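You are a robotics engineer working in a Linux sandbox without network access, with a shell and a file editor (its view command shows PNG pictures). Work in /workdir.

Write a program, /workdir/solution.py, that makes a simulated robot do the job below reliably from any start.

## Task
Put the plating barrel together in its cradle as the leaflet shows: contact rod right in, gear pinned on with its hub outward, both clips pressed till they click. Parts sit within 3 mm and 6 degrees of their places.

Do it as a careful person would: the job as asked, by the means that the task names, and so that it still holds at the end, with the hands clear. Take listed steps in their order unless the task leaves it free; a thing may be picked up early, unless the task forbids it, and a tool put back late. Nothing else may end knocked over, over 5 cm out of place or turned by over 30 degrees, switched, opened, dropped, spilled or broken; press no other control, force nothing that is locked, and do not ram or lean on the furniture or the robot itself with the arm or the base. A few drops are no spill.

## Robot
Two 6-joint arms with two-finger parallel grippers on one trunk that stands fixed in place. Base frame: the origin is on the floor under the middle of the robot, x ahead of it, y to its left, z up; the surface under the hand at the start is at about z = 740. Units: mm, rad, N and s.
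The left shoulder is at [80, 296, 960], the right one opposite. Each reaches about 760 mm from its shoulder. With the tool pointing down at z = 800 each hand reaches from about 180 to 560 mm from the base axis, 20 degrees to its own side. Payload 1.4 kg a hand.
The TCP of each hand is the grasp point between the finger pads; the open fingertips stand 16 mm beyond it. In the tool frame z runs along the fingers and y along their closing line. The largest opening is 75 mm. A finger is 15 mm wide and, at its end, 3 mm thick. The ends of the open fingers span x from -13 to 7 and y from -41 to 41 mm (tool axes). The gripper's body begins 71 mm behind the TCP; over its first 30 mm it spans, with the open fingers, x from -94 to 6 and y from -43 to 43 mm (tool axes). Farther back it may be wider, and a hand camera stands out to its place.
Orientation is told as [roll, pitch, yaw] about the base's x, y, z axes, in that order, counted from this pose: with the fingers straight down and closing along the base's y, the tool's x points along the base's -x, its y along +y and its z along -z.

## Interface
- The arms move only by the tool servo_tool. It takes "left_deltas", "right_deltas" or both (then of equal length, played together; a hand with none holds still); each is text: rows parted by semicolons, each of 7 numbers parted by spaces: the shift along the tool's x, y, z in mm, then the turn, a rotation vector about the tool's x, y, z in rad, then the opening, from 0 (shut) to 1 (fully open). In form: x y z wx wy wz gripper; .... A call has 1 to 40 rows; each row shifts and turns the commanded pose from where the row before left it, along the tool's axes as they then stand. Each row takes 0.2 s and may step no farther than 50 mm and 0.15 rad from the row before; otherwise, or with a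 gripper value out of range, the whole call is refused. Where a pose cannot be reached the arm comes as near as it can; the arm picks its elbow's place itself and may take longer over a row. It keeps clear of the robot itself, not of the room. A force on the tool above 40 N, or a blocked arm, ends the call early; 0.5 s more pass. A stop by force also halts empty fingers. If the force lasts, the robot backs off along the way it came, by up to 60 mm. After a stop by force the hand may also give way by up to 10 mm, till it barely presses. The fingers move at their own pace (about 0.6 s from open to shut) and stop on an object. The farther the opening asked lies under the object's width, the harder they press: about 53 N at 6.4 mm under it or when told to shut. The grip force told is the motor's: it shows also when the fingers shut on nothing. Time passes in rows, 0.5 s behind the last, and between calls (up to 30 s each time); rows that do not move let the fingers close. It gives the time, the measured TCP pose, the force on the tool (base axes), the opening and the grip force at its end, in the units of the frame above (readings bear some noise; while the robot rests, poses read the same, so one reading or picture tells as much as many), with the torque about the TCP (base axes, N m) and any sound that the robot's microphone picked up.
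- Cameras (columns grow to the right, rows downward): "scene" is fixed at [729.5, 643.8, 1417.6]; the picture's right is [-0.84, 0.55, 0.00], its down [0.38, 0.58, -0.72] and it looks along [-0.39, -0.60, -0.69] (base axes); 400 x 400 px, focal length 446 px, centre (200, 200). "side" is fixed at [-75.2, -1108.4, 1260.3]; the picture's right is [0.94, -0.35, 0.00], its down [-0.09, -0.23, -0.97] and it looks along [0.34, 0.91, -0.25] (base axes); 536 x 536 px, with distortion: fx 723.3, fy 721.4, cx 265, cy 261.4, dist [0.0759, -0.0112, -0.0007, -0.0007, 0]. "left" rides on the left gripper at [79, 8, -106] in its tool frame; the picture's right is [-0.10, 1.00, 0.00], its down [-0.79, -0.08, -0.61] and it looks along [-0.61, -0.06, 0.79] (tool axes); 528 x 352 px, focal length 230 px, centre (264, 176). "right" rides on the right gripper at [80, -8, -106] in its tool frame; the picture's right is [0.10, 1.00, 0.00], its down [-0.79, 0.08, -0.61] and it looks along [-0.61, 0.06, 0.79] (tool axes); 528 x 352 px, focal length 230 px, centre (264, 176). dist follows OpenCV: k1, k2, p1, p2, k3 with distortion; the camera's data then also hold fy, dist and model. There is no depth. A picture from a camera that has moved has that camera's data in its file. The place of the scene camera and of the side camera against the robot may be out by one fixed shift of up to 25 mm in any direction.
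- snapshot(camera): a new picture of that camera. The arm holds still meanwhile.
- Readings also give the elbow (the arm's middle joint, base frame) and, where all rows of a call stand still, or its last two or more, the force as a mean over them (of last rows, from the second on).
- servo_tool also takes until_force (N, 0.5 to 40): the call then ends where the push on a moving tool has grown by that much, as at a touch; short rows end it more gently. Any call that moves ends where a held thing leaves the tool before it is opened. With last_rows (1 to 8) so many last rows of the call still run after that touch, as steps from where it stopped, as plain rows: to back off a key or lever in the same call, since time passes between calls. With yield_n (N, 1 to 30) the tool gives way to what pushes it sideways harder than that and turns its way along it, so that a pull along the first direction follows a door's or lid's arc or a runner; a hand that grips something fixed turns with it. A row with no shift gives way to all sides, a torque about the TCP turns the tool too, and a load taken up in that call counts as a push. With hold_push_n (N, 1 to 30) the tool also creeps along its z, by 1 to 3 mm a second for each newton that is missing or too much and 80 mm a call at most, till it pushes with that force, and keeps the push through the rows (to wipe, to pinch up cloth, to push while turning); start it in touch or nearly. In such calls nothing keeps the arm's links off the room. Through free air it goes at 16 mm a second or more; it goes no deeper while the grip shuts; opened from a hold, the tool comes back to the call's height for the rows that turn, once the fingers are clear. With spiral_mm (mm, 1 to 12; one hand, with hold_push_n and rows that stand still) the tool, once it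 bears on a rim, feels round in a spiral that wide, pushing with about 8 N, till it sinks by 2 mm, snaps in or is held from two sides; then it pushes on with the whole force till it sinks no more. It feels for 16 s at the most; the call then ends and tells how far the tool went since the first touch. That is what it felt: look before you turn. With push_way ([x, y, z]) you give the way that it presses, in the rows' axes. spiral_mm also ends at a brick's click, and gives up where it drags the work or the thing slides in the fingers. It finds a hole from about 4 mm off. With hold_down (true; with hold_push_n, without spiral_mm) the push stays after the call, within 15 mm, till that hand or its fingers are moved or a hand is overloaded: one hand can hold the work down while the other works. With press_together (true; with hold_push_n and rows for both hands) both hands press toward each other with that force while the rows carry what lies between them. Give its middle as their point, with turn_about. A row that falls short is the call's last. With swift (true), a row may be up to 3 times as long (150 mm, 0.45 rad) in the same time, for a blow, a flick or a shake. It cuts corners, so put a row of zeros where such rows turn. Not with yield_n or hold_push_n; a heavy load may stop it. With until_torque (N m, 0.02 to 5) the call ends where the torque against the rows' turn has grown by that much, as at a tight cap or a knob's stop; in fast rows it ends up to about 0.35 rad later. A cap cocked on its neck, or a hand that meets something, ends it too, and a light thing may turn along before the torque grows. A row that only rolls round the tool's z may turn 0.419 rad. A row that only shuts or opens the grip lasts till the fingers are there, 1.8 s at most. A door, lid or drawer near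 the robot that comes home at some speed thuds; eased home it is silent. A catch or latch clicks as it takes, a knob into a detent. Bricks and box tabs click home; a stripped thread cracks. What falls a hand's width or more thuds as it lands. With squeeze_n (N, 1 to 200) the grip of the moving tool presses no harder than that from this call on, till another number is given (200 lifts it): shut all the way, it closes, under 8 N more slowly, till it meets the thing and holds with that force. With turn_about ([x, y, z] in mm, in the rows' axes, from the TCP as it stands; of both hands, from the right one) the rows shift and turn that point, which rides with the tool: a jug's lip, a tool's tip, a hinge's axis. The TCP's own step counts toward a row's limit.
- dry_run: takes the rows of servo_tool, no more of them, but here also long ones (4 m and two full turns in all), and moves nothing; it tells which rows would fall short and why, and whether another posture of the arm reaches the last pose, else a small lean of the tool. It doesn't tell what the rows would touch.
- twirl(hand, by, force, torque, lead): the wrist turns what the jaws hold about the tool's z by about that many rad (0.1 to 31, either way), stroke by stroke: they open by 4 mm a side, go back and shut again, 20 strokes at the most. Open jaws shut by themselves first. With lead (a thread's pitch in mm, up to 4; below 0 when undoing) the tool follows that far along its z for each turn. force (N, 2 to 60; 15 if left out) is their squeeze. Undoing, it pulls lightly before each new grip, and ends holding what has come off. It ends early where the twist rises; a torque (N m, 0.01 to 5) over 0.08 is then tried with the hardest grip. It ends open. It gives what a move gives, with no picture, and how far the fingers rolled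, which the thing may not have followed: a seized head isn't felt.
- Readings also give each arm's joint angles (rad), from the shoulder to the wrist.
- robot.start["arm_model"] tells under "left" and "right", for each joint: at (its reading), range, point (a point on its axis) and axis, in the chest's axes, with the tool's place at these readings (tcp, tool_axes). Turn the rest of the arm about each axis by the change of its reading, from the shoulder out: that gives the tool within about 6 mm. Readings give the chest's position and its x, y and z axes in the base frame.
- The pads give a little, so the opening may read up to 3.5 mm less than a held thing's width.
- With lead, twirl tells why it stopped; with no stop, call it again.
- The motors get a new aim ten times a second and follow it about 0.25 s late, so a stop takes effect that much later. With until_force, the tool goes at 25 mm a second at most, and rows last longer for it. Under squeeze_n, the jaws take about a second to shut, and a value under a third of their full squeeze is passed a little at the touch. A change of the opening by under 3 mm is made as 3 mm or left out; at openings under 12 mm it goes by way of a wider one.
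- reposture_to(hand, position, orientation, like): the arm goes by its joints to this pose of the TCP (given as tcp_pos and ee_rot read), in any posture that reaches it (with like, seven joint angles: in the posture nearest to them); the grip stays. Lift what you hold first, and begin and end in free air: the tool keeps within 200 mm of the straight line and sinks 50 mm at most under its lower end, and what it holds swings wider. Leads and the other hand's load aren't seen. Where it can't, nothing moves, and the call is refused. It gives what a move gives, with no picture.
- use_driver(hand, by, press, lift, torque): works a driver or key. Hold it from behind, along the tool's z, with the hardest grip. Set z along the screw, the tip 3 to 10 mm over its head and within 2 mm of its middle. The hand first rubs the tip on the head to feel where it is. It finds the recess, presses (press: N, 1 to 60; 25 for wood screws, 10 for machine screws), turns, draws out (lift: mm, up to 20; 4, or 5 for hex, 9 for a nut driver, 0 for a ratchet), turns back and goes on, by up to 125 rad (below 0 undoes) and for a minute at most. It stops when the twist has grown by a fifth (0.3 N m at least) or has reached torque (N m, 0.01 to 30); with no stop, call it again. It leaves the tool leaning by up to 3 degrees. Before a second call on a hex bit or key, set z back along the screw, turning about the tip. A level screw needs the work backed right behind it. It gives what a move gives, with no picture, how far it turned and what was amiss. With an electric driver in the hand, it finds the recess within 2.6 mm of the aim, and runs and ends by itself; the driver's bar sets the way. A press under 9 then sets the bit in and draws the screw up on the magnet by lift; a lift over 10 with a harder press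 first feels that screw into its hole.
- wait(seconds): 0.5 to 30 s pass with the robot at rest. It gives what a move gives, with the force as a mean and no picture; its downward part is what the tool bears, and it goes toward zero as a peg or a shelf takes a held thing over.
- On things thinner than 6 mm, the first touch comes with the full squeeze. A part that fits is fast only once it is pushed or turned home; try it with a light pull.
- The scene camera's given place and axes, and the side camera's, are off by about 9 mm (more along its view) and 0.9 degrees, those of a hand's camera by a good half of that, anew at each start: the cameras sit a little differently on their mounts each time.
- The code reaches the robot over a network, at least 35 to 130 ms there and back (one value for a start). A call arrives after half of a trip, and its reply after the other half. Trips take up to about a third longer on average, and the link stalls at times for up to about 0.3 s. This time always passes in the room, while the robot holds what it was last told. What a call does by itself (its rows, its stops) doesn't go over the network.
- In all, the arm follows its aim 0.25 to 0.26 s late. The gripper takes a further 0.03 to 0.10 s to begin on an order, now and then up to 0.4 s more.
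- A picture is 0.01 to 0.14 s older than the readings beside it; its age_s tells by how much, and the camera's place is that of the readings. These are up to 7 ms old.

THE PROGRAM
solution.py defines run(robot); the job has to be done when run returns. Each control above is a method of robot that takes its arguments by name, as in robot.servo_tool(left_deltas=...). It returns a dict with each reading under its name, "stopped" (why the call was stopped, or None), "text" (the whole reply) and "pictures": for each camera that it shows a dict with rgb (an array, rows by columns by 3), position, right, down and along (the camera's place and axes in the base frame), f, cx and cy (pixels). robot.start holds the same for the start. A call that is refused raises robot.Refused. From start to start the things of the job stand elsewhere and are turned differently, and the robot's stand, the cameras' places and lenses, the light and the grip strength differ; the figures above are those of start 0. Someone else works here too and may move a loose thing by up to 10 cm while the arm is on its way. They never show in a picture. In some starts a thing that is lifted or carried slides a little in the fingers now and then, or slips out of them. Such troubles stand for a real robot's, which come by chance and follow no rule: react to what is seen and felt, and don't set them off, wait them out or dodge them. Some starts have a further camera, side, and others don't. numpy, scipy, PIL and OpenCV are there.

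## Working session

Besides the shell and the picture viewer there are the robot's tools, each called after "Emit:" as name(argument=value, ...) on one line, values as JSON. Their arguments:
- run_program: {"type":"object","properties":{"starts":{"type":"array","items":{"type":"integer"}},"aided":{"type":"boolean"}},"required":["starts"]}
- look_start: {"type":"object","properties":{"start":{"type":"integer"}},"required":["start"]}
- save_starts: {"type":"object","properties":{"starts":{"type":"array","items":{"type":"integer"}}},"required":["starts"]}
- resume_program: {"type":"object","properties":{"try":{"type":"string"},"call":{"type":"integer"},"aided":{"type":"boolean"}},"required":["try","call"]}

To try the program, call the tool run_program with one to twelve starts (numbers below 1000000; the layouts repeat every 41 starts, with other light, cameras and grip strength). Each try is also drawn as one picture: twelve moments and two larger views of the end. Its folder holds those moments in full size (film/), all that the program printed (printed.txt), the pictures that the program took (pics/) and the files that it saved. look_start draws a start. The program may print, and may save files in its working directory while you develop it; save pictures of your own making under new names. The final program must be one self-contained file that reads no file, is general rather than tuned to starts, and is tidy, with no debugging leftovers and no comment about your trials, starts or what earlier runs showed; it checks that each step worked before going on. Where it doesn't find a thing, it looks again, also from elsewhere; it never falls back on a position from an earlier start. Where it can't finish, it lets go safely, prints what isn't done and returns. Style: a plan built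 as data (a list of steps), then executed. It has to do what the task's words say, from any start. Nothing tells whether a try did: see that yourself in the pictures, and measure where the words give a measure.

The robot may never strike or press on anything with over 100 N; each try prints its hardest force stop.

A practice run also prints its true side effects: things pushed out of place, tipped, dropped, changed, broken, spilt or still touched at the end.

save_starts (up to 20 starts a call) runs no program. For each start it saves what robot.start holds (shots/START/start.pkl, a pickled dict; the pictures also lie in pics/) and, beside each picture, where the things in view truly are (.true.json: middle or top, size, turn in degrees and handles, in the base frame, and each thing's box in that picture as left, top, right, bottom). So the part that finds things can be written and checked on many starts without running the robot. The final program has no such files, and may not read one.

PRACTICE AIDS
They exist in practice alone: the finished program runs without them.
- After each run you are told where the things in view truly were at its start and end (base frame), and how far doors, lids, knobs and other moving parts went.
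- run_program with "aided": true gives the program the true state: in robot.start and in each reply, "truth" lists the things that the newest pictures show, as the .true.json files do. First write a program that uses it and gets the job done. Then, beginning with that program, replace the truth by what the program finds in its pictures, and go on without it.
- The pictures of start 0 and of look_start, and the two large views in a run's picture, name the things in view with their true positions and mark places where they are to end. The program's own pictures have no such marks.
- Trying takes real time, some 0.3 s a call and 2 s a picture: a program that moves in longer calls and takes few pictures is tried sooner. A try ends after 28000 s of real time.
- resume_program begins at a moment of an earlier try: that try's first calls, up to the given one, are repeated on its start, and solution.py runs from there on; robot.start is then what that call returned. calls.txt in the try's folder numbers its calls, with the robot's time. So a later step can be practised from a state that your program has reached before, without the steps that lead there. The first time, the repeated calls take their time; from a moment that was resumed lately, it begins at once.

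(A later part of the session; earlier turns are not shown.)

```bash
cd /workdir && cat src/f_sight.py src/g_look.py
```

```text
# ---------------------------------------------------------------- looking

BLURS = (2.5, 1.5, 1, 0.7, 0.5)
FAINT, FAIR = 0.1, 0.24    # marks for a part that is worth a closer look, and for one that counts as seen


class Sight:
    """A picture of a hand camera, with the posture in which it was taken.

    Covers are what blocks the camera's sight: (shape, view, growth) each.
    """

    def __init__(self, arm, data):
        self.arm, self.posture, self.width = arm, arm.posture, arm.width
        self.picture = Picture(data)
        self.gripper = gripper_shape(arm.side, arm.width)
        self.drum = None

    @property
    def camera(self):
        return self.arm.frames(self.posture)[-1] @ self.arm.mount

    def covers(self, things=(), grow=1.0):
        """The hand and other things, (shape, pose) each."""
        back = inv(self.camera)
        return [(self.gripper, inv(self.arm.mount), 1.5)] + [(shape, back @ pose, grow) for shape, pose in things]

    def shows(self, points, covers):
        return self.picture.open_to(put(inv(self.camera), points), covers)

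    def distance(self, point):
        return np.linalg.norm(point - self.camera[:3, 3])

    def on_level(self, pixels, height):
        """Where the pixels' rays come down to this height."""
        camera = self.camera
        rays = self.picture.rays(pixels) @ camera[:3, :3].T
        return camera[:3, 3] + rays * ((height - camera[2, 3]) / np.minimum(rays[:, 2:], -1e-3))

    def fit(self, shape, pose, covers, prior, reach, blurs=BLURS, rate=None):
        """Fit a shape that may lie up to reach mm from the pose. The fit's pose is a view."""
        view = inv(self.camera) @ pose
        guesses = [view]
        if reach:
            middle = put(view, bound(np.vstack(shape.hulls))[:3])
            spread = 2.5 if reach > 8 else 1.5
            step = np.linalg.norm(middle) / self.picture.focal * spread
            across = np.arange(-np.ceil(reach / step), np.ceil(reach / step) + 1) * step
            rolls = np.linspace(-1, 1, 5) * reach / 500 if reach > 8 else [0]
            x, y, z, roll = combos(across, across, (-0.35 * reach, 0, 0.35 * reach), rolls)
            moves = shift(np.c_[x, y, 0 * x] + np.outer(z, unit(middle))) @ about(middle, spin(2, roll))
            guesses += self.picture.search(shape, view, moves, covers, spread, 4)
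        return max((Fit(shape, self.picture, covers, guess, view, prior, blurs) for guess in guesses),
                   key=rate or (lambda fit: fit.quality * min(1, fit.amount / 100) ** 0.5))

    def tinted(self, kind, marks):
        """Which of a part's marks, given in the camera's frame, have their tint."""
        groups = np.split(self.picture.project(marks), len(kind.tints), -2)
        return np.concatenate([self.picture.at(self.picture.tinted(tint, self.arm.cast), pixels)
                               for tint, pixels in zip(kind.tints, groups)], -1)

    def paint(self, kind, view, covers):
        """The share of a part's marks that have its tint, and the share of them that is in sight."""
        marks = put(view, kind.marks)
        seen = self.picture.open_to(marks, covers)
        return self.tinted(kind, marks)[seen].sum() / max(1, seen.sum()), seen.mean()

    def rate(self, kind, fit, covers):
        """How sure the fit of a part is that may be largely hidden."""
        return fit.quality * min(1, 0.4 + self.paint(kind, fit.pose, covers)[0]) * min(1, fit.amount / 25)

    def judge(self, kind, pose, covers, reach=0):
        """Fit a part that rests near the pose; gives how sure that is, and the pose."""
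        prior = turned(sure(8, 8, 0.8, 0.012, 0.012, 0.15), shift(-put(pose, kind.middle)) @ pose)
        fit = self.fit(kind.shape, pose, covers, prior, reach, rate=lambda each: self.rate(kind, each, covers)
                       * (1 - 0.2 * np.tanh(gap(self.camera @ each.pose, pose)[0] / 8)))
        paint, seen = self.paint(kind, fit.pose, covers)
        return fit.quality * min(1, 0.25 + paint) * min(1, seen / 0.7) * min(1, fit.amount / 15), self.camera @ fit.pose

    def tell_apart(self, kind, pose, covers):
        """Of a part's pose and those in which it looks much the same, the one that suits the picture best."""
        def merit(mark, pose):
            _, pixels, normals, weights = self.picture.outline(kind.shape, inv(self.camera) @ pose, covers)
            return 0.3 * mark + self.picture.agreement(pixels, normals, weights, 1.5) if len(pixels) else 0

        judged = [self.judge(kind, pose @ twin, covers) for twin in [HERE, *kind.twins]]
        merits = [merit(*each) for each in judged]
        return pose if max(merits) < merits[0] + 0.01 else judged[np.argmax(merits)][1]

    def leads(self, kind, covers):
        """The pixels of patches that have the kind's tint and might be a part of it."""
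        rows, columns = np.nonzero(self.picture.tinted(kind.tints[0], self.arm.cast)[::2, ::2])
        points = self.on_level(2.0 * np.c_[columns, rows], TABLE + put(kind.rests[0], kind.anchor)[2])
        rays = points - self.camera[:3, 3]
        good = (np.linalg.norm(rays, axis=1) < 480) & (unit(rays)[:, 2] < -0.42)
        good[good] = self.shows(points[good], covers)
        rows, columns, points = rows[good], columns[good], points[good]
        mask = np.zeros(self.picture.size[::-1] // 2, np.uint8)
        mask[rows, columns] = 1
        labels = cv2.connectedComponents(cv2.dilate(mask, np.ones((3, 3), np.uint8)))[1][rows, columns]
        found = []
        for label in np.unique(labels):
            some = labels == label
            area = some.sum() * (2 * self.distance(points[some].mean(0)) / self.picture.focal) ** 2
            if some.sum() > 3 and 0.01 < area / kind.size ** 2 < 1.5:
                found.append(2.0 * np.c_[columns[some], rows[some]])
        return sorted(found, key=len, reverse=True)[:4]

    def explains(self, kind, pose, patch):
        """The share of a patch that a part in this pose would fill."""
        grain = self.distance(pose[:3, 3]) / self.picture.focal
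        back = inv(pose) @ self.camera
        return kind.shape.hides(back[:3, 3], put(back, 2000 * self.picture.rays(patch)), 2 * grain).mean()

    def recognise(self, kind, rest, patch, covers):
        """Try a part in every turn around a patch; gives the best judgement."""
        picture, back = self.picture, inv(self.camera)
        anchor = put(rest, kind.anchor)
        spot = self.on_level(patch.mean(0)[None], TABLE + anchor[2])[0]
        grain = self.distance(spot) / picture.focal
        step = max(kind.size / 40, 1.5 * grain)
        spread = 1.5 if step < 2 * grain else 2.5 if step < 3.5 * grain else 4
        across = np.arange(-np.ceil(0.27 * kind.size / step), np.ceil(0.27 * kind.size / step) + 1) * step
        slides = np.c_[tuple(combos(across, across, [0]))]
        moves = (slides @ back[:3, :3].T).astype(np.float32)[:, None]
        alike = ((rest @ kind.turns @ inv(rest))[:, 2, 2] > 0.999).sum()
        tries = []
        for yaw in np.arange(0, 2 * np.pi / alike, min(0.2, 2.5 * step / kind.size)):
            pose = shift(spot) @ spin(2, yaw) @ shift(-anchor) @ rest
            points, _, normals, weights = picture.outline(kind.shape, back @ pose, covers)
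            if len(points) > 10:
                paint = self.tinted(kind, put(back @ pose, kind.marks) + moves).mean(1)
                likely = np.argsort(-paint)[:250]
                few = slice(None, None, 1 + len(points) // 100)
                pixels = picture.project(put(back @ pose, points[few]).astype(np.float32) + moves[likely])
                marks = picture.agreement(pixels, normals[few], weights[few], spread) * (0.25 + paint[likely])
                tries.append((marks.max(), shift(slides[likely[marks.argmax()]]) @ pose))
        tries.sort(key=lambda each: -each[0])
        judged = [self.judge(kind, pose, covers) for _, pose in tries[:8]]
        return max(((mark * min(1, self.explains(kind, pose, patch) / 0.9) ** 2, pose) for mark, pose in judged),
                   key=lambda each: each[0], default=(0, None))


def from_above(steepness):
    return lambda directions: -np.abs(directions[:, 2] - steepness)


class Looker(Mover):
    """Finds the drum, by it the errors of the arms and of their cameras, and then the loose parts."""

    def __init__(self, robot):
        super().__init__(robot)
        self.sights = [Sight(arm, robot.start["pictures"][hand]) for hand, arm in self.arms.items()]
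        self.drum, self.hints = None, []
        unknown = blocks(((200, 1200), (-900, 900), (TABLE, TABLE + 130)))
        unknown.solid([(x, y, z) for x, z in ((510, TABLE), (1200, TABLE), (1200, 1660)) for y in (-900, 900)])
        self.fixtures["unknown"] = (unknown, HERE)

    def snap(self, arm):
        return Sight(arm, self.robot.snapshot(camera=arm.hand)["pictures"][arm.hand])

    def in_the_way(self, but=()):
        """The things that are known well enough to count as covers."""
        fixed = [each for name, each in self.fixtures.items() if name not in ("robot", "unknown", *but)]
        return fixed + [(thing.kind.shape, thing.pose) for thing in self.things
                        if thing.trust > 0.2 and thing.state != "held" and thing not in but]

    def vantages(self, arm, target, distances, margin, count=1500):
        """Free postures in which the hand's camera has the target clear of the fingers, and the camera's poses."""
        draw = self.random.uniform
        turns = (spin(2, draw(-np.pi, np.pi, count)) @ spin(0, self.random.normal(0, 0.35, count))
                 @ spin(1, draw(-0.9, 0.7, count)) @ DOWN @ arm.mount)
        rays = unit(np.c_[draw(-0.25, 0.25, count), draw(-0.42, -0.2, count), np.ones(count)])
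        turns[:, :3, 3] = target
        cameras = turns @ shift(-rays * draw(*distances, (count, 1)))
        postures, reach = arm.reach(cameras @ inv(arm.mount))
        good = (reach > 0.12) & (postures[:, 2] > -1.1)
        good[good] = self.room(arm, postures[good], 75, alone=not self.other(arm).thing) > margin
        return postures[good], cameras[good]

    def take(self, arm):
        """Make way for this arm, unless the other is at work."""
        if not self.other(arm).thing:
            self.park(self.other(arm))

    def look_at(self, target, distances, liking, but=()):
        """Take a picture of the target with a free hand; liking rates the directions from the target to the camera."""
        blockers, choices = self.in_the_way(but), []
        blockers += [(gripper_shape(arm.side, arm.width), arm.tool()) for arm in self.arms.values() if arm.thing]
        for arm in [arm for arm in self.arms.values() if not arm.thing]:
            postures, cameras = self.vantages(arm, target, distances, 24)
            merits = (liking(unit(cameras[:, :3, 3] - target)) + self.random.normal(0, 0.04, len(cameras))
                      - 0.06 * np.abs(postures - arm.posture).max(1) + 0.1 * arm.side * np.tanh((target[1] - self.drum[1, 3]) / 100))
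            for k in np.argsort(-merits)[:60]:
                eye = cameras[k, :3, 3]
                if not any(shape.hides(put(inv(pose), eye), put(inv(pose), target[None]))[0] for shape, pose in blockers):
                    choices.append((merits[k], arm, postures[k]))
                    break
        if not choices:
            return self.look_at(target, 1.3 * np.array(distances), liking, but) if distances[0] < 250 else None
        _, arm, posture = max(choices, key=lambda choice: choice[0])
        self.take(arm)
        arm.opening = 75
        self.travel(arm, posture)
        return self.snap(arm)

    # ---- the drum and the arms' errors

    def seat_camera(self, arm):
        """Where the camera sits on the hand, from the fingers in its pictures."""
        pictures = [s.picture for s in self.sights if s.arm is arm and s.width > 74]
        edges = gripper_shape(arm.side, 75)
        edges.solids = []
        nominal = inv(nominal_mount(arm.side))
        moves = shift(*combos(np.arange(-12, 12.1, 1.5), np.arange(-12, 12.1, 1.5), np.arange(-21, 22, 3)))
        guesses = [inv(arm.mount)] + pictures[-1].search(edges, nominal, moves, keep=2)
        fits = [Fit(edges, pictures, (), guess, nominal, sure(8, 8, 8, 0.008, 0.008, 0.008), BLURS) for guess in guesses]
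        arm.mount = inv(max(fits, key=lambda fit: fit.quality).pose)

    def spot_drum(self, sight, places, reach):
        prior = sure(*[reach] * 3, *[reach / 600] * 3)
        fit = max((sight.fit(DRUM, place, sight.covers(), prior, reach, (4, *BLURS)) for place in places),
                  key=lambda fit: fit.quality * min(1, fit.amount / 100))
        if fit.quality > 0.37 and fit.amount > 100:
            sight.drum = fit
        return sight.drum

    def calibrate(self):
        """The drum's place and the arms' errors that best explain all sights of the drum."""
        groups = []
        for arm in self.arms.values():
            seen = [s for s in self.sights if s.arm is arm and s.drum]
            spread = [np.linalg.inv(s.drum.information + sure(*[9] * 3, *[0.05] * 3))
                      + np.diag(np.square([0.4] * 3 + [0.002] * 3)) for s in seen]
            groups.append((arm, np.array([s.posture for s in seen]), np.array([s.drum.pose for s in seen]), spread))

        def unpack(x):
            return shift(x[36], x[37], TABLE + 68) @ spin(2, x[38]), x[:36].reshape(2, 18) * Arm.DOUBT

        def misses(x):
            drum, errors = unpack(x)
            out = [x[:36]]
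            for (arm, postures, views, spread), e in zip(groups, errors):
                if len(views):
                    miss = untwist(inv(arm.frames(postures, e)[-1] @ arm.mount @ views) @ drum)
                    out.append(np.linalg.solve(np.linalg.cholesky(spread), miss[..., None]).ravel())
            return np.concatenate(out)

        guess = np.r_[np.concatenate([arm.errors / Arm.DOUBT for arm in self.arms.values()]), self.drum[:2, 3], 0]
        self.drum, errors = unpack(least_squares(misses, guess, loss="soft_l1", f_scale=2.5, x_scale="jac").x)
        for arm, e in zip(self.arms.values(), errors):
            arm.errors = e
        self.fixtures.update(drum=(DRUM, self.drum), jig=(JIG, self.drum))

    def find_drum(self):
        middle = (490, 50, TABLE + 68)
        places = shift(*combos((-95, 0, 95), (-100, 0, 100), [0])) @ shift(middle)
        for attempt in range(6):
            arm = self.arms[HANDS[attempt % 2]]
            postures, cameras = self.vantages(arm, middle, (340, 400), 40)
            steep = unit(cameras[:, :3, 3] - middle)[:, 2]
            self.take(arm)
            self.travel(arm, postures[np.argmax(steep - 0.15 * np.abs(postures - arm.posture).max(1))], 40)
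            sight = self.snap(arm)
            self.sights.append(sight)
            self.seat_camera(arm)
            if self.spot_drum(sight, places, 60):
                self.drum = sight.camera @ sight.drum.pose
                self.calibrate()
                unknown = blocks(((-300, 600), (-900, 900), (-68, 22)))
                unknown.solid([(x, y, z) for x, z in ((130, -68), (325, 200), (600, 200), (600, -68)) for y in (-330, 330)])
                self.fixtures["unknown"] = (unknown, self.drum)
                return
        raise Trouble("the drum was not found")

    def learn_arm(self, arm, wanted=7):
        """Look at the drum in very different postures."""
        self.take(arm)
        for attempt in range(wanted + 5):
            seen = [s.posture for s in self.sights if s.arm is arm and s.drum]
            if len(seen) >= wanted:
                break
            margin = 25 if len(seen) > 2 else 45
            postures, _ = self.vantages(arm, self.drum[:3, 3], (210, 330), margin)
            novelty = np.linalg.norm((postures[:, None] - np.array(seen or [arm.posture])) * [3, 2, 2, 1, 1.5, 0.7], axis=2)
            effort = np.abs(postures - arm.posture).max(1)
            self.travel(arm, postures[np.argmax(np.minimum(novelty.min(1), 2.2) * bool(seen) - 0.35 * effort)], margin)
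            self.sights.append(self.snap(arm))
            if not seen:
                self.seat_camera(arm)
            if self.spot_drum(self.sights[-1], [self.drum], 20 if len(seen) > 2 else 45):
                self.calibrate()
        if len(seen) < 4:
            raise Trouble(f"the {arm.hand} camera did not show the drum")
        self.seat_camera(arm)
        self.calibrate()
        self.learn_cast(arm)

    def learn_cast(self, arm):
        """The chroma that this camera gives to the lit parts of the drum."""
        points, samples = put(self.drum, np.c_[tuple(combos(range(-21, 22, 7), range(-66, 67, 6), (0, 20, 45)))]), []
        for sight in self.sights:
            if sight.arm is arm and sight.drum:
                pixels = sight.picture.project(put(inv(sight.camera), points[sight.shows(points, sight.covers())]))
                light = sight.picture.at(sight.picture.rgb, pixels).max(1)
                samples.append(sight.picture.at(sight.picture.chroma, pixels)[(light > np.median(light)) & (light < 245)])
        arm.cast = np.median(np.vstack(samples), 0)

    def find_leaflet(self):
        """The leaflet is only an obstacle. Without a clear sight of it, all the room behind the drum counts as one."""
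        x, y, yaw = combos(np.arange(125, 200, 4), np.arange(-130, 131, 5), np.arange(-5, 6) * DEG)
        poses, marks, total = self.drum @ shift(x, y, -68) @ spin(2, yaw), 0, 0
        for sight in self.sights:
            back = inv(sight.camera)
            points, _, normals, weights = sight.picture.outline(LEAFLET, back @ poses[len(poses) // 2],
                                                                sight.covers(self.in_the_way()))
            if len(points) > 10:
                marks += weights.sum() * sight.picture.agreement(sight.picture.project(put(back @ poses, points)),
                                                                 normals, weights, 2.5)
                total += weights.sum()
        if np.max(marks) > 0.3 * total:
            self.fixtures["leaflet"] = (LEAFLET, poses[np.argmax(marks)])
        else:
            behind = Shape(8.0)
            behind.solid(put(poses[np.abs(x - 145) < 2], np.vstack(LEAFLET.hulls)).reshape(-1, 3).round())
            self.fixtures["leaflet"] = (behind, HERE)

    # ---- the loose parts

    def on_table(self, point):
        x, y, _ = put(inv(self.drum), point)
        return -200 < x < 400 and -560 < y < 340

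    def scan(self, sight, kinds):
        """Bring the places of the loose parts of these kinds up to date from one picture."""
        for kind in kinds:
            things = [thing for thing in self.things if thing.kind is kind and thing.state == "loose"]
            covers = sight.covers(self.in_the_way(things), 2.0) if things else None
            for thing in things:
                if thing.pose is not None and sight.distance(thing.middle) < 330:
                    mark, pose = sight.judge(kind, thing.pose, covers, 5)
                    if mark > FAIR:
                        self.note(thing, sight, mark, pose)
                    elif sight.shows(put(thing.pose, kind.marks), covers).mean() > 0.8:
                        thing.trust *= 0.4
            for patch in sight.leads(kind, covers) if things else ():
                place = sight.on_level(patch, TABLE + 10).mean(0)
                known = any(thing.sight is sight and sight.explains(kind, thing.pose, patch) > 0.6 for thing in things)
                if known and sight.distance(place) > 250 or not self.on_table(place):
                    continue
                mark, pose = sight.recognise(kind, kind.rests[0], patch, covers)
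                for rest in kind.rests[1:] if any(thing.upset for thing in things) else ():
                    other, lying = sight.recognise(kind, rest, patch, covers)
                    if other > 1.15 * mark:
                        mark, pose = other / 1.1, lying
                if mark > FAIR:
                    near = [thing for thing in things if thing.pose is not None
                            and np.linalg.norm(thing.middle - put(pose, kind.middle)) < 0.45 * kind.size]
                    self.note(min(near or things, key=lambda thing: thing.trust), sight, mark, pose, True)
                elif mark > FAINT and not known:
                    self.hints.append((mark, kind, place))

    def note(self, thing, sight, mark, pose, rival=False):
        trust = mark * min(1, 240 / sight.distance(pose[:3, 3])) ** 0.5
        if trust > thing.trust * (1 if rival or thing.sight is sight else 0.85):
            thing.pose, thing.trust, thing.sight = pose, trust, sight
            kind = thing.kind
            if kind.holder and abs(pose[2, 3] - TABLE - kind.rests[0][2, 3]) < 3.5 and not thing.moved:
                self.fixtures[kind.name + " holder"] = (kind.holder, pose)

    def search(self, missing, near=None, looks=16):
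        """Look over the table, first around the place given and by turns at hints, while missing() lists any kinds."""
        spots = put(self.drum, np.c_[tuple(combos(range(-165, 300, 25), range(-480, 320, 25), [-58]))])
        centre, width = (put(self.drum, (0, -50, 0)), (170, 270)) if near is None else (near, (110, 110))
        unseen = 1 / (1 + (((spots - centre)[:, :2] / width) ** 2).sum(1)) ** 2
        unseen[clearance(spots[:, None], 0, [(*self.fixtures[name], 0) for name in ("drum", "leaflet")]) < 8] = 0
        close, visited = np.linalg.norm(spots[:, None] - spots, axis=2) < 110, []
        for look in range(looks):
            if not missing():
                break
            best = np.argmax((close @ unseen) * (unseen > 0.3 * unseen.max()))
            hints = [(mark, place) for mark, kind, place in self.hints
                     if kind in missing() and all(np.linalg.norm(place - other) > 40 for other in visited)]
            if hints and look % 2 == (near is None):
                visited.append(max(hints, key=lambda hint: hint[0])[1])
                sight = self.look_at(visited[-1], (160, 230), from_above(0.92))
            else:
                sight = self.look_at(spots[best], (220, 300), from_above(0.95))
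                unseen[close[best]] *= 0.8 if sight else 0.2
            if sight:
                self.scan(sight, KINDS)
                rays = spots - sight.camera[:3, 3]
                plain = (np.linalg.norm(rays, axis=1) < 380) & (unit(rays)[:, 2] < -0.6)
                unseen[plain & sight.shows(spots, sight.covers(self.in_the_way(), 6))] *= 0.12
        self.hints.clear()

    def survey(self):
        self.find_drum()
        for arm in self.arms.values():
            self.learn_arm(arm)
        self.find_leaflet()
        self.sights.clear()
        self.search(lambda: [thing.kind for thing in self.things if thing.trust < FAIR], looks=10)
        del self.fixtures["unknown"]

    def locate(self, kind):
        """A loose part of this kind, freshly seen from close by."""
        things = [thing for thing in self.things if thing.kind is kind and thing.state == "loose"]

        def likeliest():
            return max(things, key=lambda thing: thing.trust)

        def missing():
            return [kind] * int(likeliest().trust < 0.15)

        for _ in range(6):
            if missing():
                lost = likeliest()
                lost.upset = True
                self.search(missing, None if lost.pose is None else lost.middle)
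            if missing():
                break
            thing, reach = likeliest(), 120 + 0.5 * kind.size
            self.hints.clear()
            sight = self.look_at(thing.middle, (reach, reach + 50), from_above(0.75 if kind is BAFFLE else 0.92), things)
            if sight:
                for each in things:
                    each.trust = min(each.trust, FAIR)
                self.scan(sight, [kind] + [other for other in KINDS if other is not kind])
                if likeliest().sight is sight and likeliest().trust > FAIR:
                    thing = likeliest()
                    thing.pose = sight.tell_apart(kind, thing.pose, sight.covers(self.in_the_way([thing])))
                    return thing
            thing.trust *= 0.75
        raise Trouble(f"the {kind.name} was not found")
```

```bash
cd /workdir && cat src/h_plan.py src/i_handle.py
```

```text
# ---------------------------------------------------------------- choosing hands and grips

@dataclass(eq=False)
class Choice:
    merit: float
    arm: Arm
    grip: int             # the number of one of the part's grips
    goal: np.ndarray      # the part's pose: in the drum's frame for a seat, in the room's for the table


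class Planner(Looker):
    HOVER = 26.0    # the distance from the mouth to which they are carried
    SPARE = 11.0    # by so much the fingers are opened wider than a part

    def fitness(self, arm, ways, widths, but, close=()):
        """How well the arm can go through each row of tool poses; minus infinity where it cannot."""
        if len(ways) > 1500:
            halves = zip(np.array_split(ways, 2), np.array_split(widths, 2))
            return np.concatenate([self.fitness(arm, *half, but, close) for half in halves])
        postures, reach = arm.reach(ways)
        reach, merits = reach.min(1), np.full(len(ways), -np.inf)
        good = (reach > 0.07) & (np.abs(np.diff(postures, axis=1)).max((1, 2)) < 0.7) & (postures[..., 2].min(1) > -1.2)
        for width in np.unique(widths[good]):
            some = np.flatnonzero(good & (widths == width))
            some = some[self.room(arm, postures[some], width, but=but, alone=True).min(1) > 0.3]
            wide = self.room(arm, postures[some], width, but=(*but, *close), alone=True).min(1)
            merits[some] = 0.6 + 0.45 * np.log(np.minimum(1, reach[some] / 0.3)) + 0.1 * np.minimum(wide, 10)
        return merits

    def on_the_table(self, arm, thing, tools, widths):
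        """The fitness of tool poses for taking the thing up, or for setting it down."""
        ways = shift(0, 0, np.array([0, 15, thing.lift])) @ tools[:, None]
        return self.fitness(arm, ways, widths + self.SPARE, [thing], ["table", thing.kind.name + " holder"])

    def at_the_seat(self, arm, thing, step):
        """For each grip the best fitness for putting the part in, and the seat's turn that gives it."""
        kind = thing.kind
        seats = step.seat @ kind.turns
        usable = np.flatnonzero(np.isfinite(kind.shorts))
        depths = np.linspace(kind.shorts[usable], step.entry + self.HOVER, 3).T
        ways = self.drum @ shift(-depths[..., None] * step.way) @ (seats[:, None] @ kind.grips[usable])[:, :, None]
        ways = ways.reshape(-1, 3, 4, 4)
        close = ["drum"] + [other for other in self.things if other.state == "placed"]
        merits = np.full((len(seats), len(kind.grips)), -np.inf)
        merits[:, usable] = self.fitness(arm, ways, np.tile(kind.widths[usable] + 7, len(seats)), [thing], close).reshape(len(seats), -1)
        return merits.max(0), seats[merits.argmax(0)]

    def choose(self, thing, step):
        """The best hand and grip to put the thing in; else to set it down where one will do. True for the former."""
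        kind = thing.kind
        options = [(arm, self.on_the_table(arm, thing, thing.pose @ kind.grips, kind.widths) - kind.costs - thing.shunned,
                    *self.at_the_seat(arm, thing, step)) for arm in self.arms.values()]
        choices = []
        for arm, taking, placing, seats in options:
            merits = taking + placing + self.random.normal(0, 0.02, len(taking))
            k = merits.argmax()
            choices.append(Choice(merits[k], arm, k, seats[k]))
        direct = max(choices, key=lambda choice: choice.merit)
        if direct.merit > 0.3:
            return direct, True
        detour = self.detour(thing, options)
        if detour.merit > direct.merit + 0.8 and (thing.detours < 2 or direct.merit == -np.inf):
            return detour, False
        if direct.merit == -np.inf:
            raise Trouble(f"no hand can take the {kind.name}")
        return direct, True

    def free_places(self, thing, rest, count):
        """Poses on the table, in front of the drum or beside it, well away from other things."""
        draw = self.random.uniform
        poses = (self.drum @ shift(draw(-140, 100, 3000), draw(-300, 280, 3000), -68) @ spin(2, draw(-np.pi, np.pi, 3000))
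                 @ shift(-put(rest, thing.kind.middle) * [1, 1, 0]) @ rest)
        balls = put(poses, thing.kind.balls[:, :3])
        inside = put(inv(self.drum), balls.reshape(-1, 3)).reshape(balls.shape)
        free = clearance(balls, 2.0, self.obstacles([thing])) > 18
        return poses[free & (inside[..., 0].min(1) > -155) & (inside[..., 1].max(1) < 295)][:count]

    def detour(self, thing, options):
        """A way to set the thing down elsewhere, so that it can be taken anew and put in."""
        kind, best = thing.kind, Choice(-np.inf, None, 0, None)

        def few(merits, rest, count):
            balls = hand_balls(30)
            lowest = (put(rest @ kind.grips, balls[:, :3])[..., 2] - balls[:, 3]).min(1)
            merits = np.where(lowest > 0.3, merits, -np.inf) + self.random.normal(0, 0.25, len(merits))
            return [k for k in np.argsort(-merits)[:count] if merits[k] > -np.inf]

        def best_for(arm, poses, grips, merits):
            pose, grip = combos(np.arange(len(poses)), np.array(grips, int))
            table = self.on_the_table(arm, thing, poses[pose] @ kind.grips[grip], kind.widths[grip]) + merits[grip]
            table = table.reshape(len(poses), -1)
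            return table.max(1), np.array(grips)[table.argmax(1)]

        for rest in kind.rests[bool(kind.holder):]:
            poses = self.free_places(thing, rest, 200)
            again = np.full(len(poses), -np.inf)
            for arm, _, placing, _ in options:
                grips = few(placing - kind.costs, rest, 24)
                if grips and len(poses):
                    again = np.maximum(again, best_for(arm, poses, grips, placing - kind.costs)[0])
            poses, again = poses[again > -np.inf], again[again > -np.inf]
            for arm, taking, _, _ in options:
                grips = few(taking, rest, 24)
                if grips and len(poses):
                    merits, grips = best_for(arm, poses, grips, taking)
                    merits = np.minimum(merits, again) + 0.2 * again
                    k = merits.argmax()
                    if merits[k] > best.merit:
                        best = Choice(merits[k], arm, grips[k], poses[k])
        return best


# ---------------------------------------------------------------- taking parts up and setting them down

class Handler(Planner):
    PADS = np.array([0.0, 0.0, 10.0])

    def back_out(self, arm):
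        """Leave a tight place by the straight way that was noted on going in."""
        way_out, arm.way_out = arm.way_out, None
        if way_out is not None:
            way = between(arm.frames(arm.aimed)[-1], way_out, 12)
            for tool in way[arm.reach(way)[1] > 0.02][-1:]:
                self.glide(arm, tool)

    def relax(self, arm):
        """Stop pressing on anything."""
        arm.trim = np.zeros(6)
        self.follow(arm, np.array([arm.posture]), rest=1)

    def lower(self, arm, tool, heights):
        """Come down to a pose by way of these heights; gives how far above it the hand was held up."""
        self.aim(arm, shift(0, 0, heights[0]) @ tool, self.PADS, 2)
        for height in heights[1:]:
            goal = shift(0, 0, height) @ tool
            self.glide(arm, goal, rest=0)
            lag = -self.miss(arm, goal, self.PADS)[2]
            if lag + 0.5 * arm.force[2] > 5.3:
                break
            self.correct(arm, goal, self.PADS, self.miss(arm, goal, self.PADS, EZ))
        return height + lag

    def take_up(self, thing, choice):
        arm, kind = choice.arm, thing.kind
        grip, width = kind.grips[choice.grip], kind.widths[choice.grip]
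        above = arm.reach(shift(0, 0, LIFT) @ thing.pose @ grip)[0]
        self.take(arm)
        arm.opening = next((wide for wide in (75, 60, 45) if wide > width + self.SPARE
                            and self.room(arm, above[None], wide, but=[thing])[0] > 6), width + self.SPARE)
        self.travel(arm, above)
        sight = self.snap(arm)
        covers = sight.covers(self.in_the_way([thing]))
        mark, pose = sight.judge(kind, thing.pose, covers, 6)
        pose = sight.tell_apart(kind, pose, covers)
        far, turn = gap(pose, thing.pose)
        if mark < 0.2 or far > 8 or turn > 0.3:
            thing.trust *= 0.5
            self.scan(sight, [kind])
            raise Trouble(f"the {kind.name} is not where it was")
        thing.pose = pose
        tool = shift(0, 0, -0.8) @ pose @ grip
        arm.opening, arm.way_out = width + self.SPARE, shift(0, 0, thing.lift) @ tool
        far, turn = gap(kind.grips[:, None], kind.turns @ grip)
        thing.shunned = thing.shunned + (0.4 / (1 + (far / 4) ** 2 + (turn / 0.3) ** 2)).max(1)
        if self.lower(arm, tool, (20, 13, 7, 3, 0)) > 4.5:
            raise Trouble(f"the fingers met something above the {kind.name}")
        x, _, z = inv(grip)[:3, :3] @ inv(pose)[:3, :3] @ self.miss(arm, pose @ grip, self.PADS)
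        self.grip(arm, 0)
        thing.moved = True
        if not (max(width - 4.5, 1.5) < arm.width < width + 2.5 or np.isinf(kind.shorts[choice.grip]) and 8 < arm.width < 53):
            self.grip(arm, max(width + self.SPARE, arm.width + 6))
            raise Trouble(f"the fingers missed the {kind.name}")
        thing.state, arm.thing, arm.held, arm.gripped = "held", thing, shift(x, 0, z) @ inv(grip), arm.width
        self.back_out(arm)
        thing.lift = LIFT

    def hold(self, arm, along, turn):
        """What is known of a part that may have slid and turned so far along the pads, in its own frame."""
        return turned(sure(along, 0.5, along, 0.012, turn, 0.012), shift(-self.PADS) @ arm.held)

    def fit_held(self, sight, arm, view, covers, prior, unsure=EXACT):
        """Fit a held part where it is thought to be, and where it may have slid. Gives mark, fit and the prior used.

        unsure is what is known of the hand's own pose in this picture.
        """
        kind, tool = arm.thing.kind, view @ inv(arm.held)
        x, z, turn = combos(np.arange(-9, 9.1, 1.5), np.arange(-6, 12.1, 1.5), np.arange(-0.4, 0.41, 0.025))
        slides = tool @ shift(x, 0, z) @ about(self.PADS, spin(1, turn)) @ inv(tool)
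        tries = [(view, prior)] + [(guess, chained(prior, self.hold(arm, 4, 0.15)))
                                   for guess in sight.picture.search(kind.shape, view, slides, covers)]
        fits = [Fit(kind.shape, sight.picture, covers, guess, view, chained(known, unsure), BLURS) for guess, known in tries]
        marks = np.array([sight.rate(kind, fit, covers) for fit in fits])
        best = np.argmax(np.r_[1.3 * marks[0] + 0.03, marks[1:]])
        return marks[best], fits[best], tries[best][1]

    def see_held(self, sight):
        """Bring the part's pose in the hand up to date; false if it is not seen, or not where it was."""
        arm, before = sight.arm, sight.arm.held
        mark, fit, _ = self.fit_held(sight, arm, inv(arm.mount) @ arm.held, sight.covers(self.in_the_way(), 0.0),
                                     self.hold(arm, 1.1, 0.015))
        if mark > 0.2:
            arm.held = arm.mount @ fit.pose
        return mark > 0.2 and np.linalg.norm(put(arm.held, arm.thing.kind.tip) - put(before, arm.thing.kind.tip)) < 2.8

    def let_go(self, arm, state, trust):
        """Open the fingers as far as there is room, and back out; the part stays where it is."""
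        thing = arm.thing
        self.relax(arm)
        opening = next((arm.width + spare for spare in (20, 15, 11)
                        if self.room(arm, arm.posture[None], arm.width + spare + 3, but=[thing, "table"])[0] > 0), arm.width + 7)
        thing.pose, thing.state, thing.trust, arm.thing = arm.tool() @ arm.held, state, trust, None
        self.grip(arm, opening)
        self.back_out(arm)

    def set_down(self, arm, pose):
        self.travel(arm, arm.reach(shift(0, 0, LIFT) @ pose @ inv(arm.held))[0])
        if arm.thing.kind.plain:
            self.see_held(self.snap(arm))
        tool = shift(0, 0, -1) @ pose @ inv(arm.held)
        arm.way_out = shift(0, 0, LIFT) @ tool
        for aside in (0, 2.2, -2.2):
            if self.lower(arm, tool @ shift(0, aside, 0), (37, 31, 25, 19, 13, 7, 3, 0)) < 12:
                break
        self.let_go(arm, "loose", 0.4)

    def put_away(self, arm):
        """Set the held part down where it came from, or else on a free place that suits the hold."""
        thing, kind = arm.thing, arm.thing.kind
        poses = np.concatenate([self.free_places(thing, rest, 400) for rest in kind.rests[bool(kind.holder):]])
        origin = self.fixtures.get(kind.name + " holder", (None, thing.pose))[1]
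        poses = np.concatenate([[origin], poses @ kind.turns[self.random.integers(len(kind.turns), size=len(poses))]])
        merits = self.on_the_table(arm, thing, poses @ inv(arm.held), np.full(len(poses), arm.gripped))
        thing.detours += 1
        merits[0] += 1.5 - 0.6 * thing.detours if origin[2, 3] < TABLE + 50 else -1
        self.set_down(arm, poses[merits.argmax()])

    def recover(self):
        """After trouble: note what was lost, and bring the hands into free air."""
        reply = self.robot.wait(seconds=0.8)
        for arm in self.arms.values():
            arm.read(reply)
            if arm.thing and arm.width < min(5, arm.gripped / 2):
                thing, arm.thing = arm.thing, None
                fallen = put(arm.tool() @ arm.held, thing.kind.middle)
                thing.pose, thing.state, thing.trust = shift(fallen[0], fallen[1], TABLE) @ thing.kind.rests[-1], "loose", 0.0
            try:
                self.back_out(arm)
            except Trouble as trouble:
                print(trouble)
```

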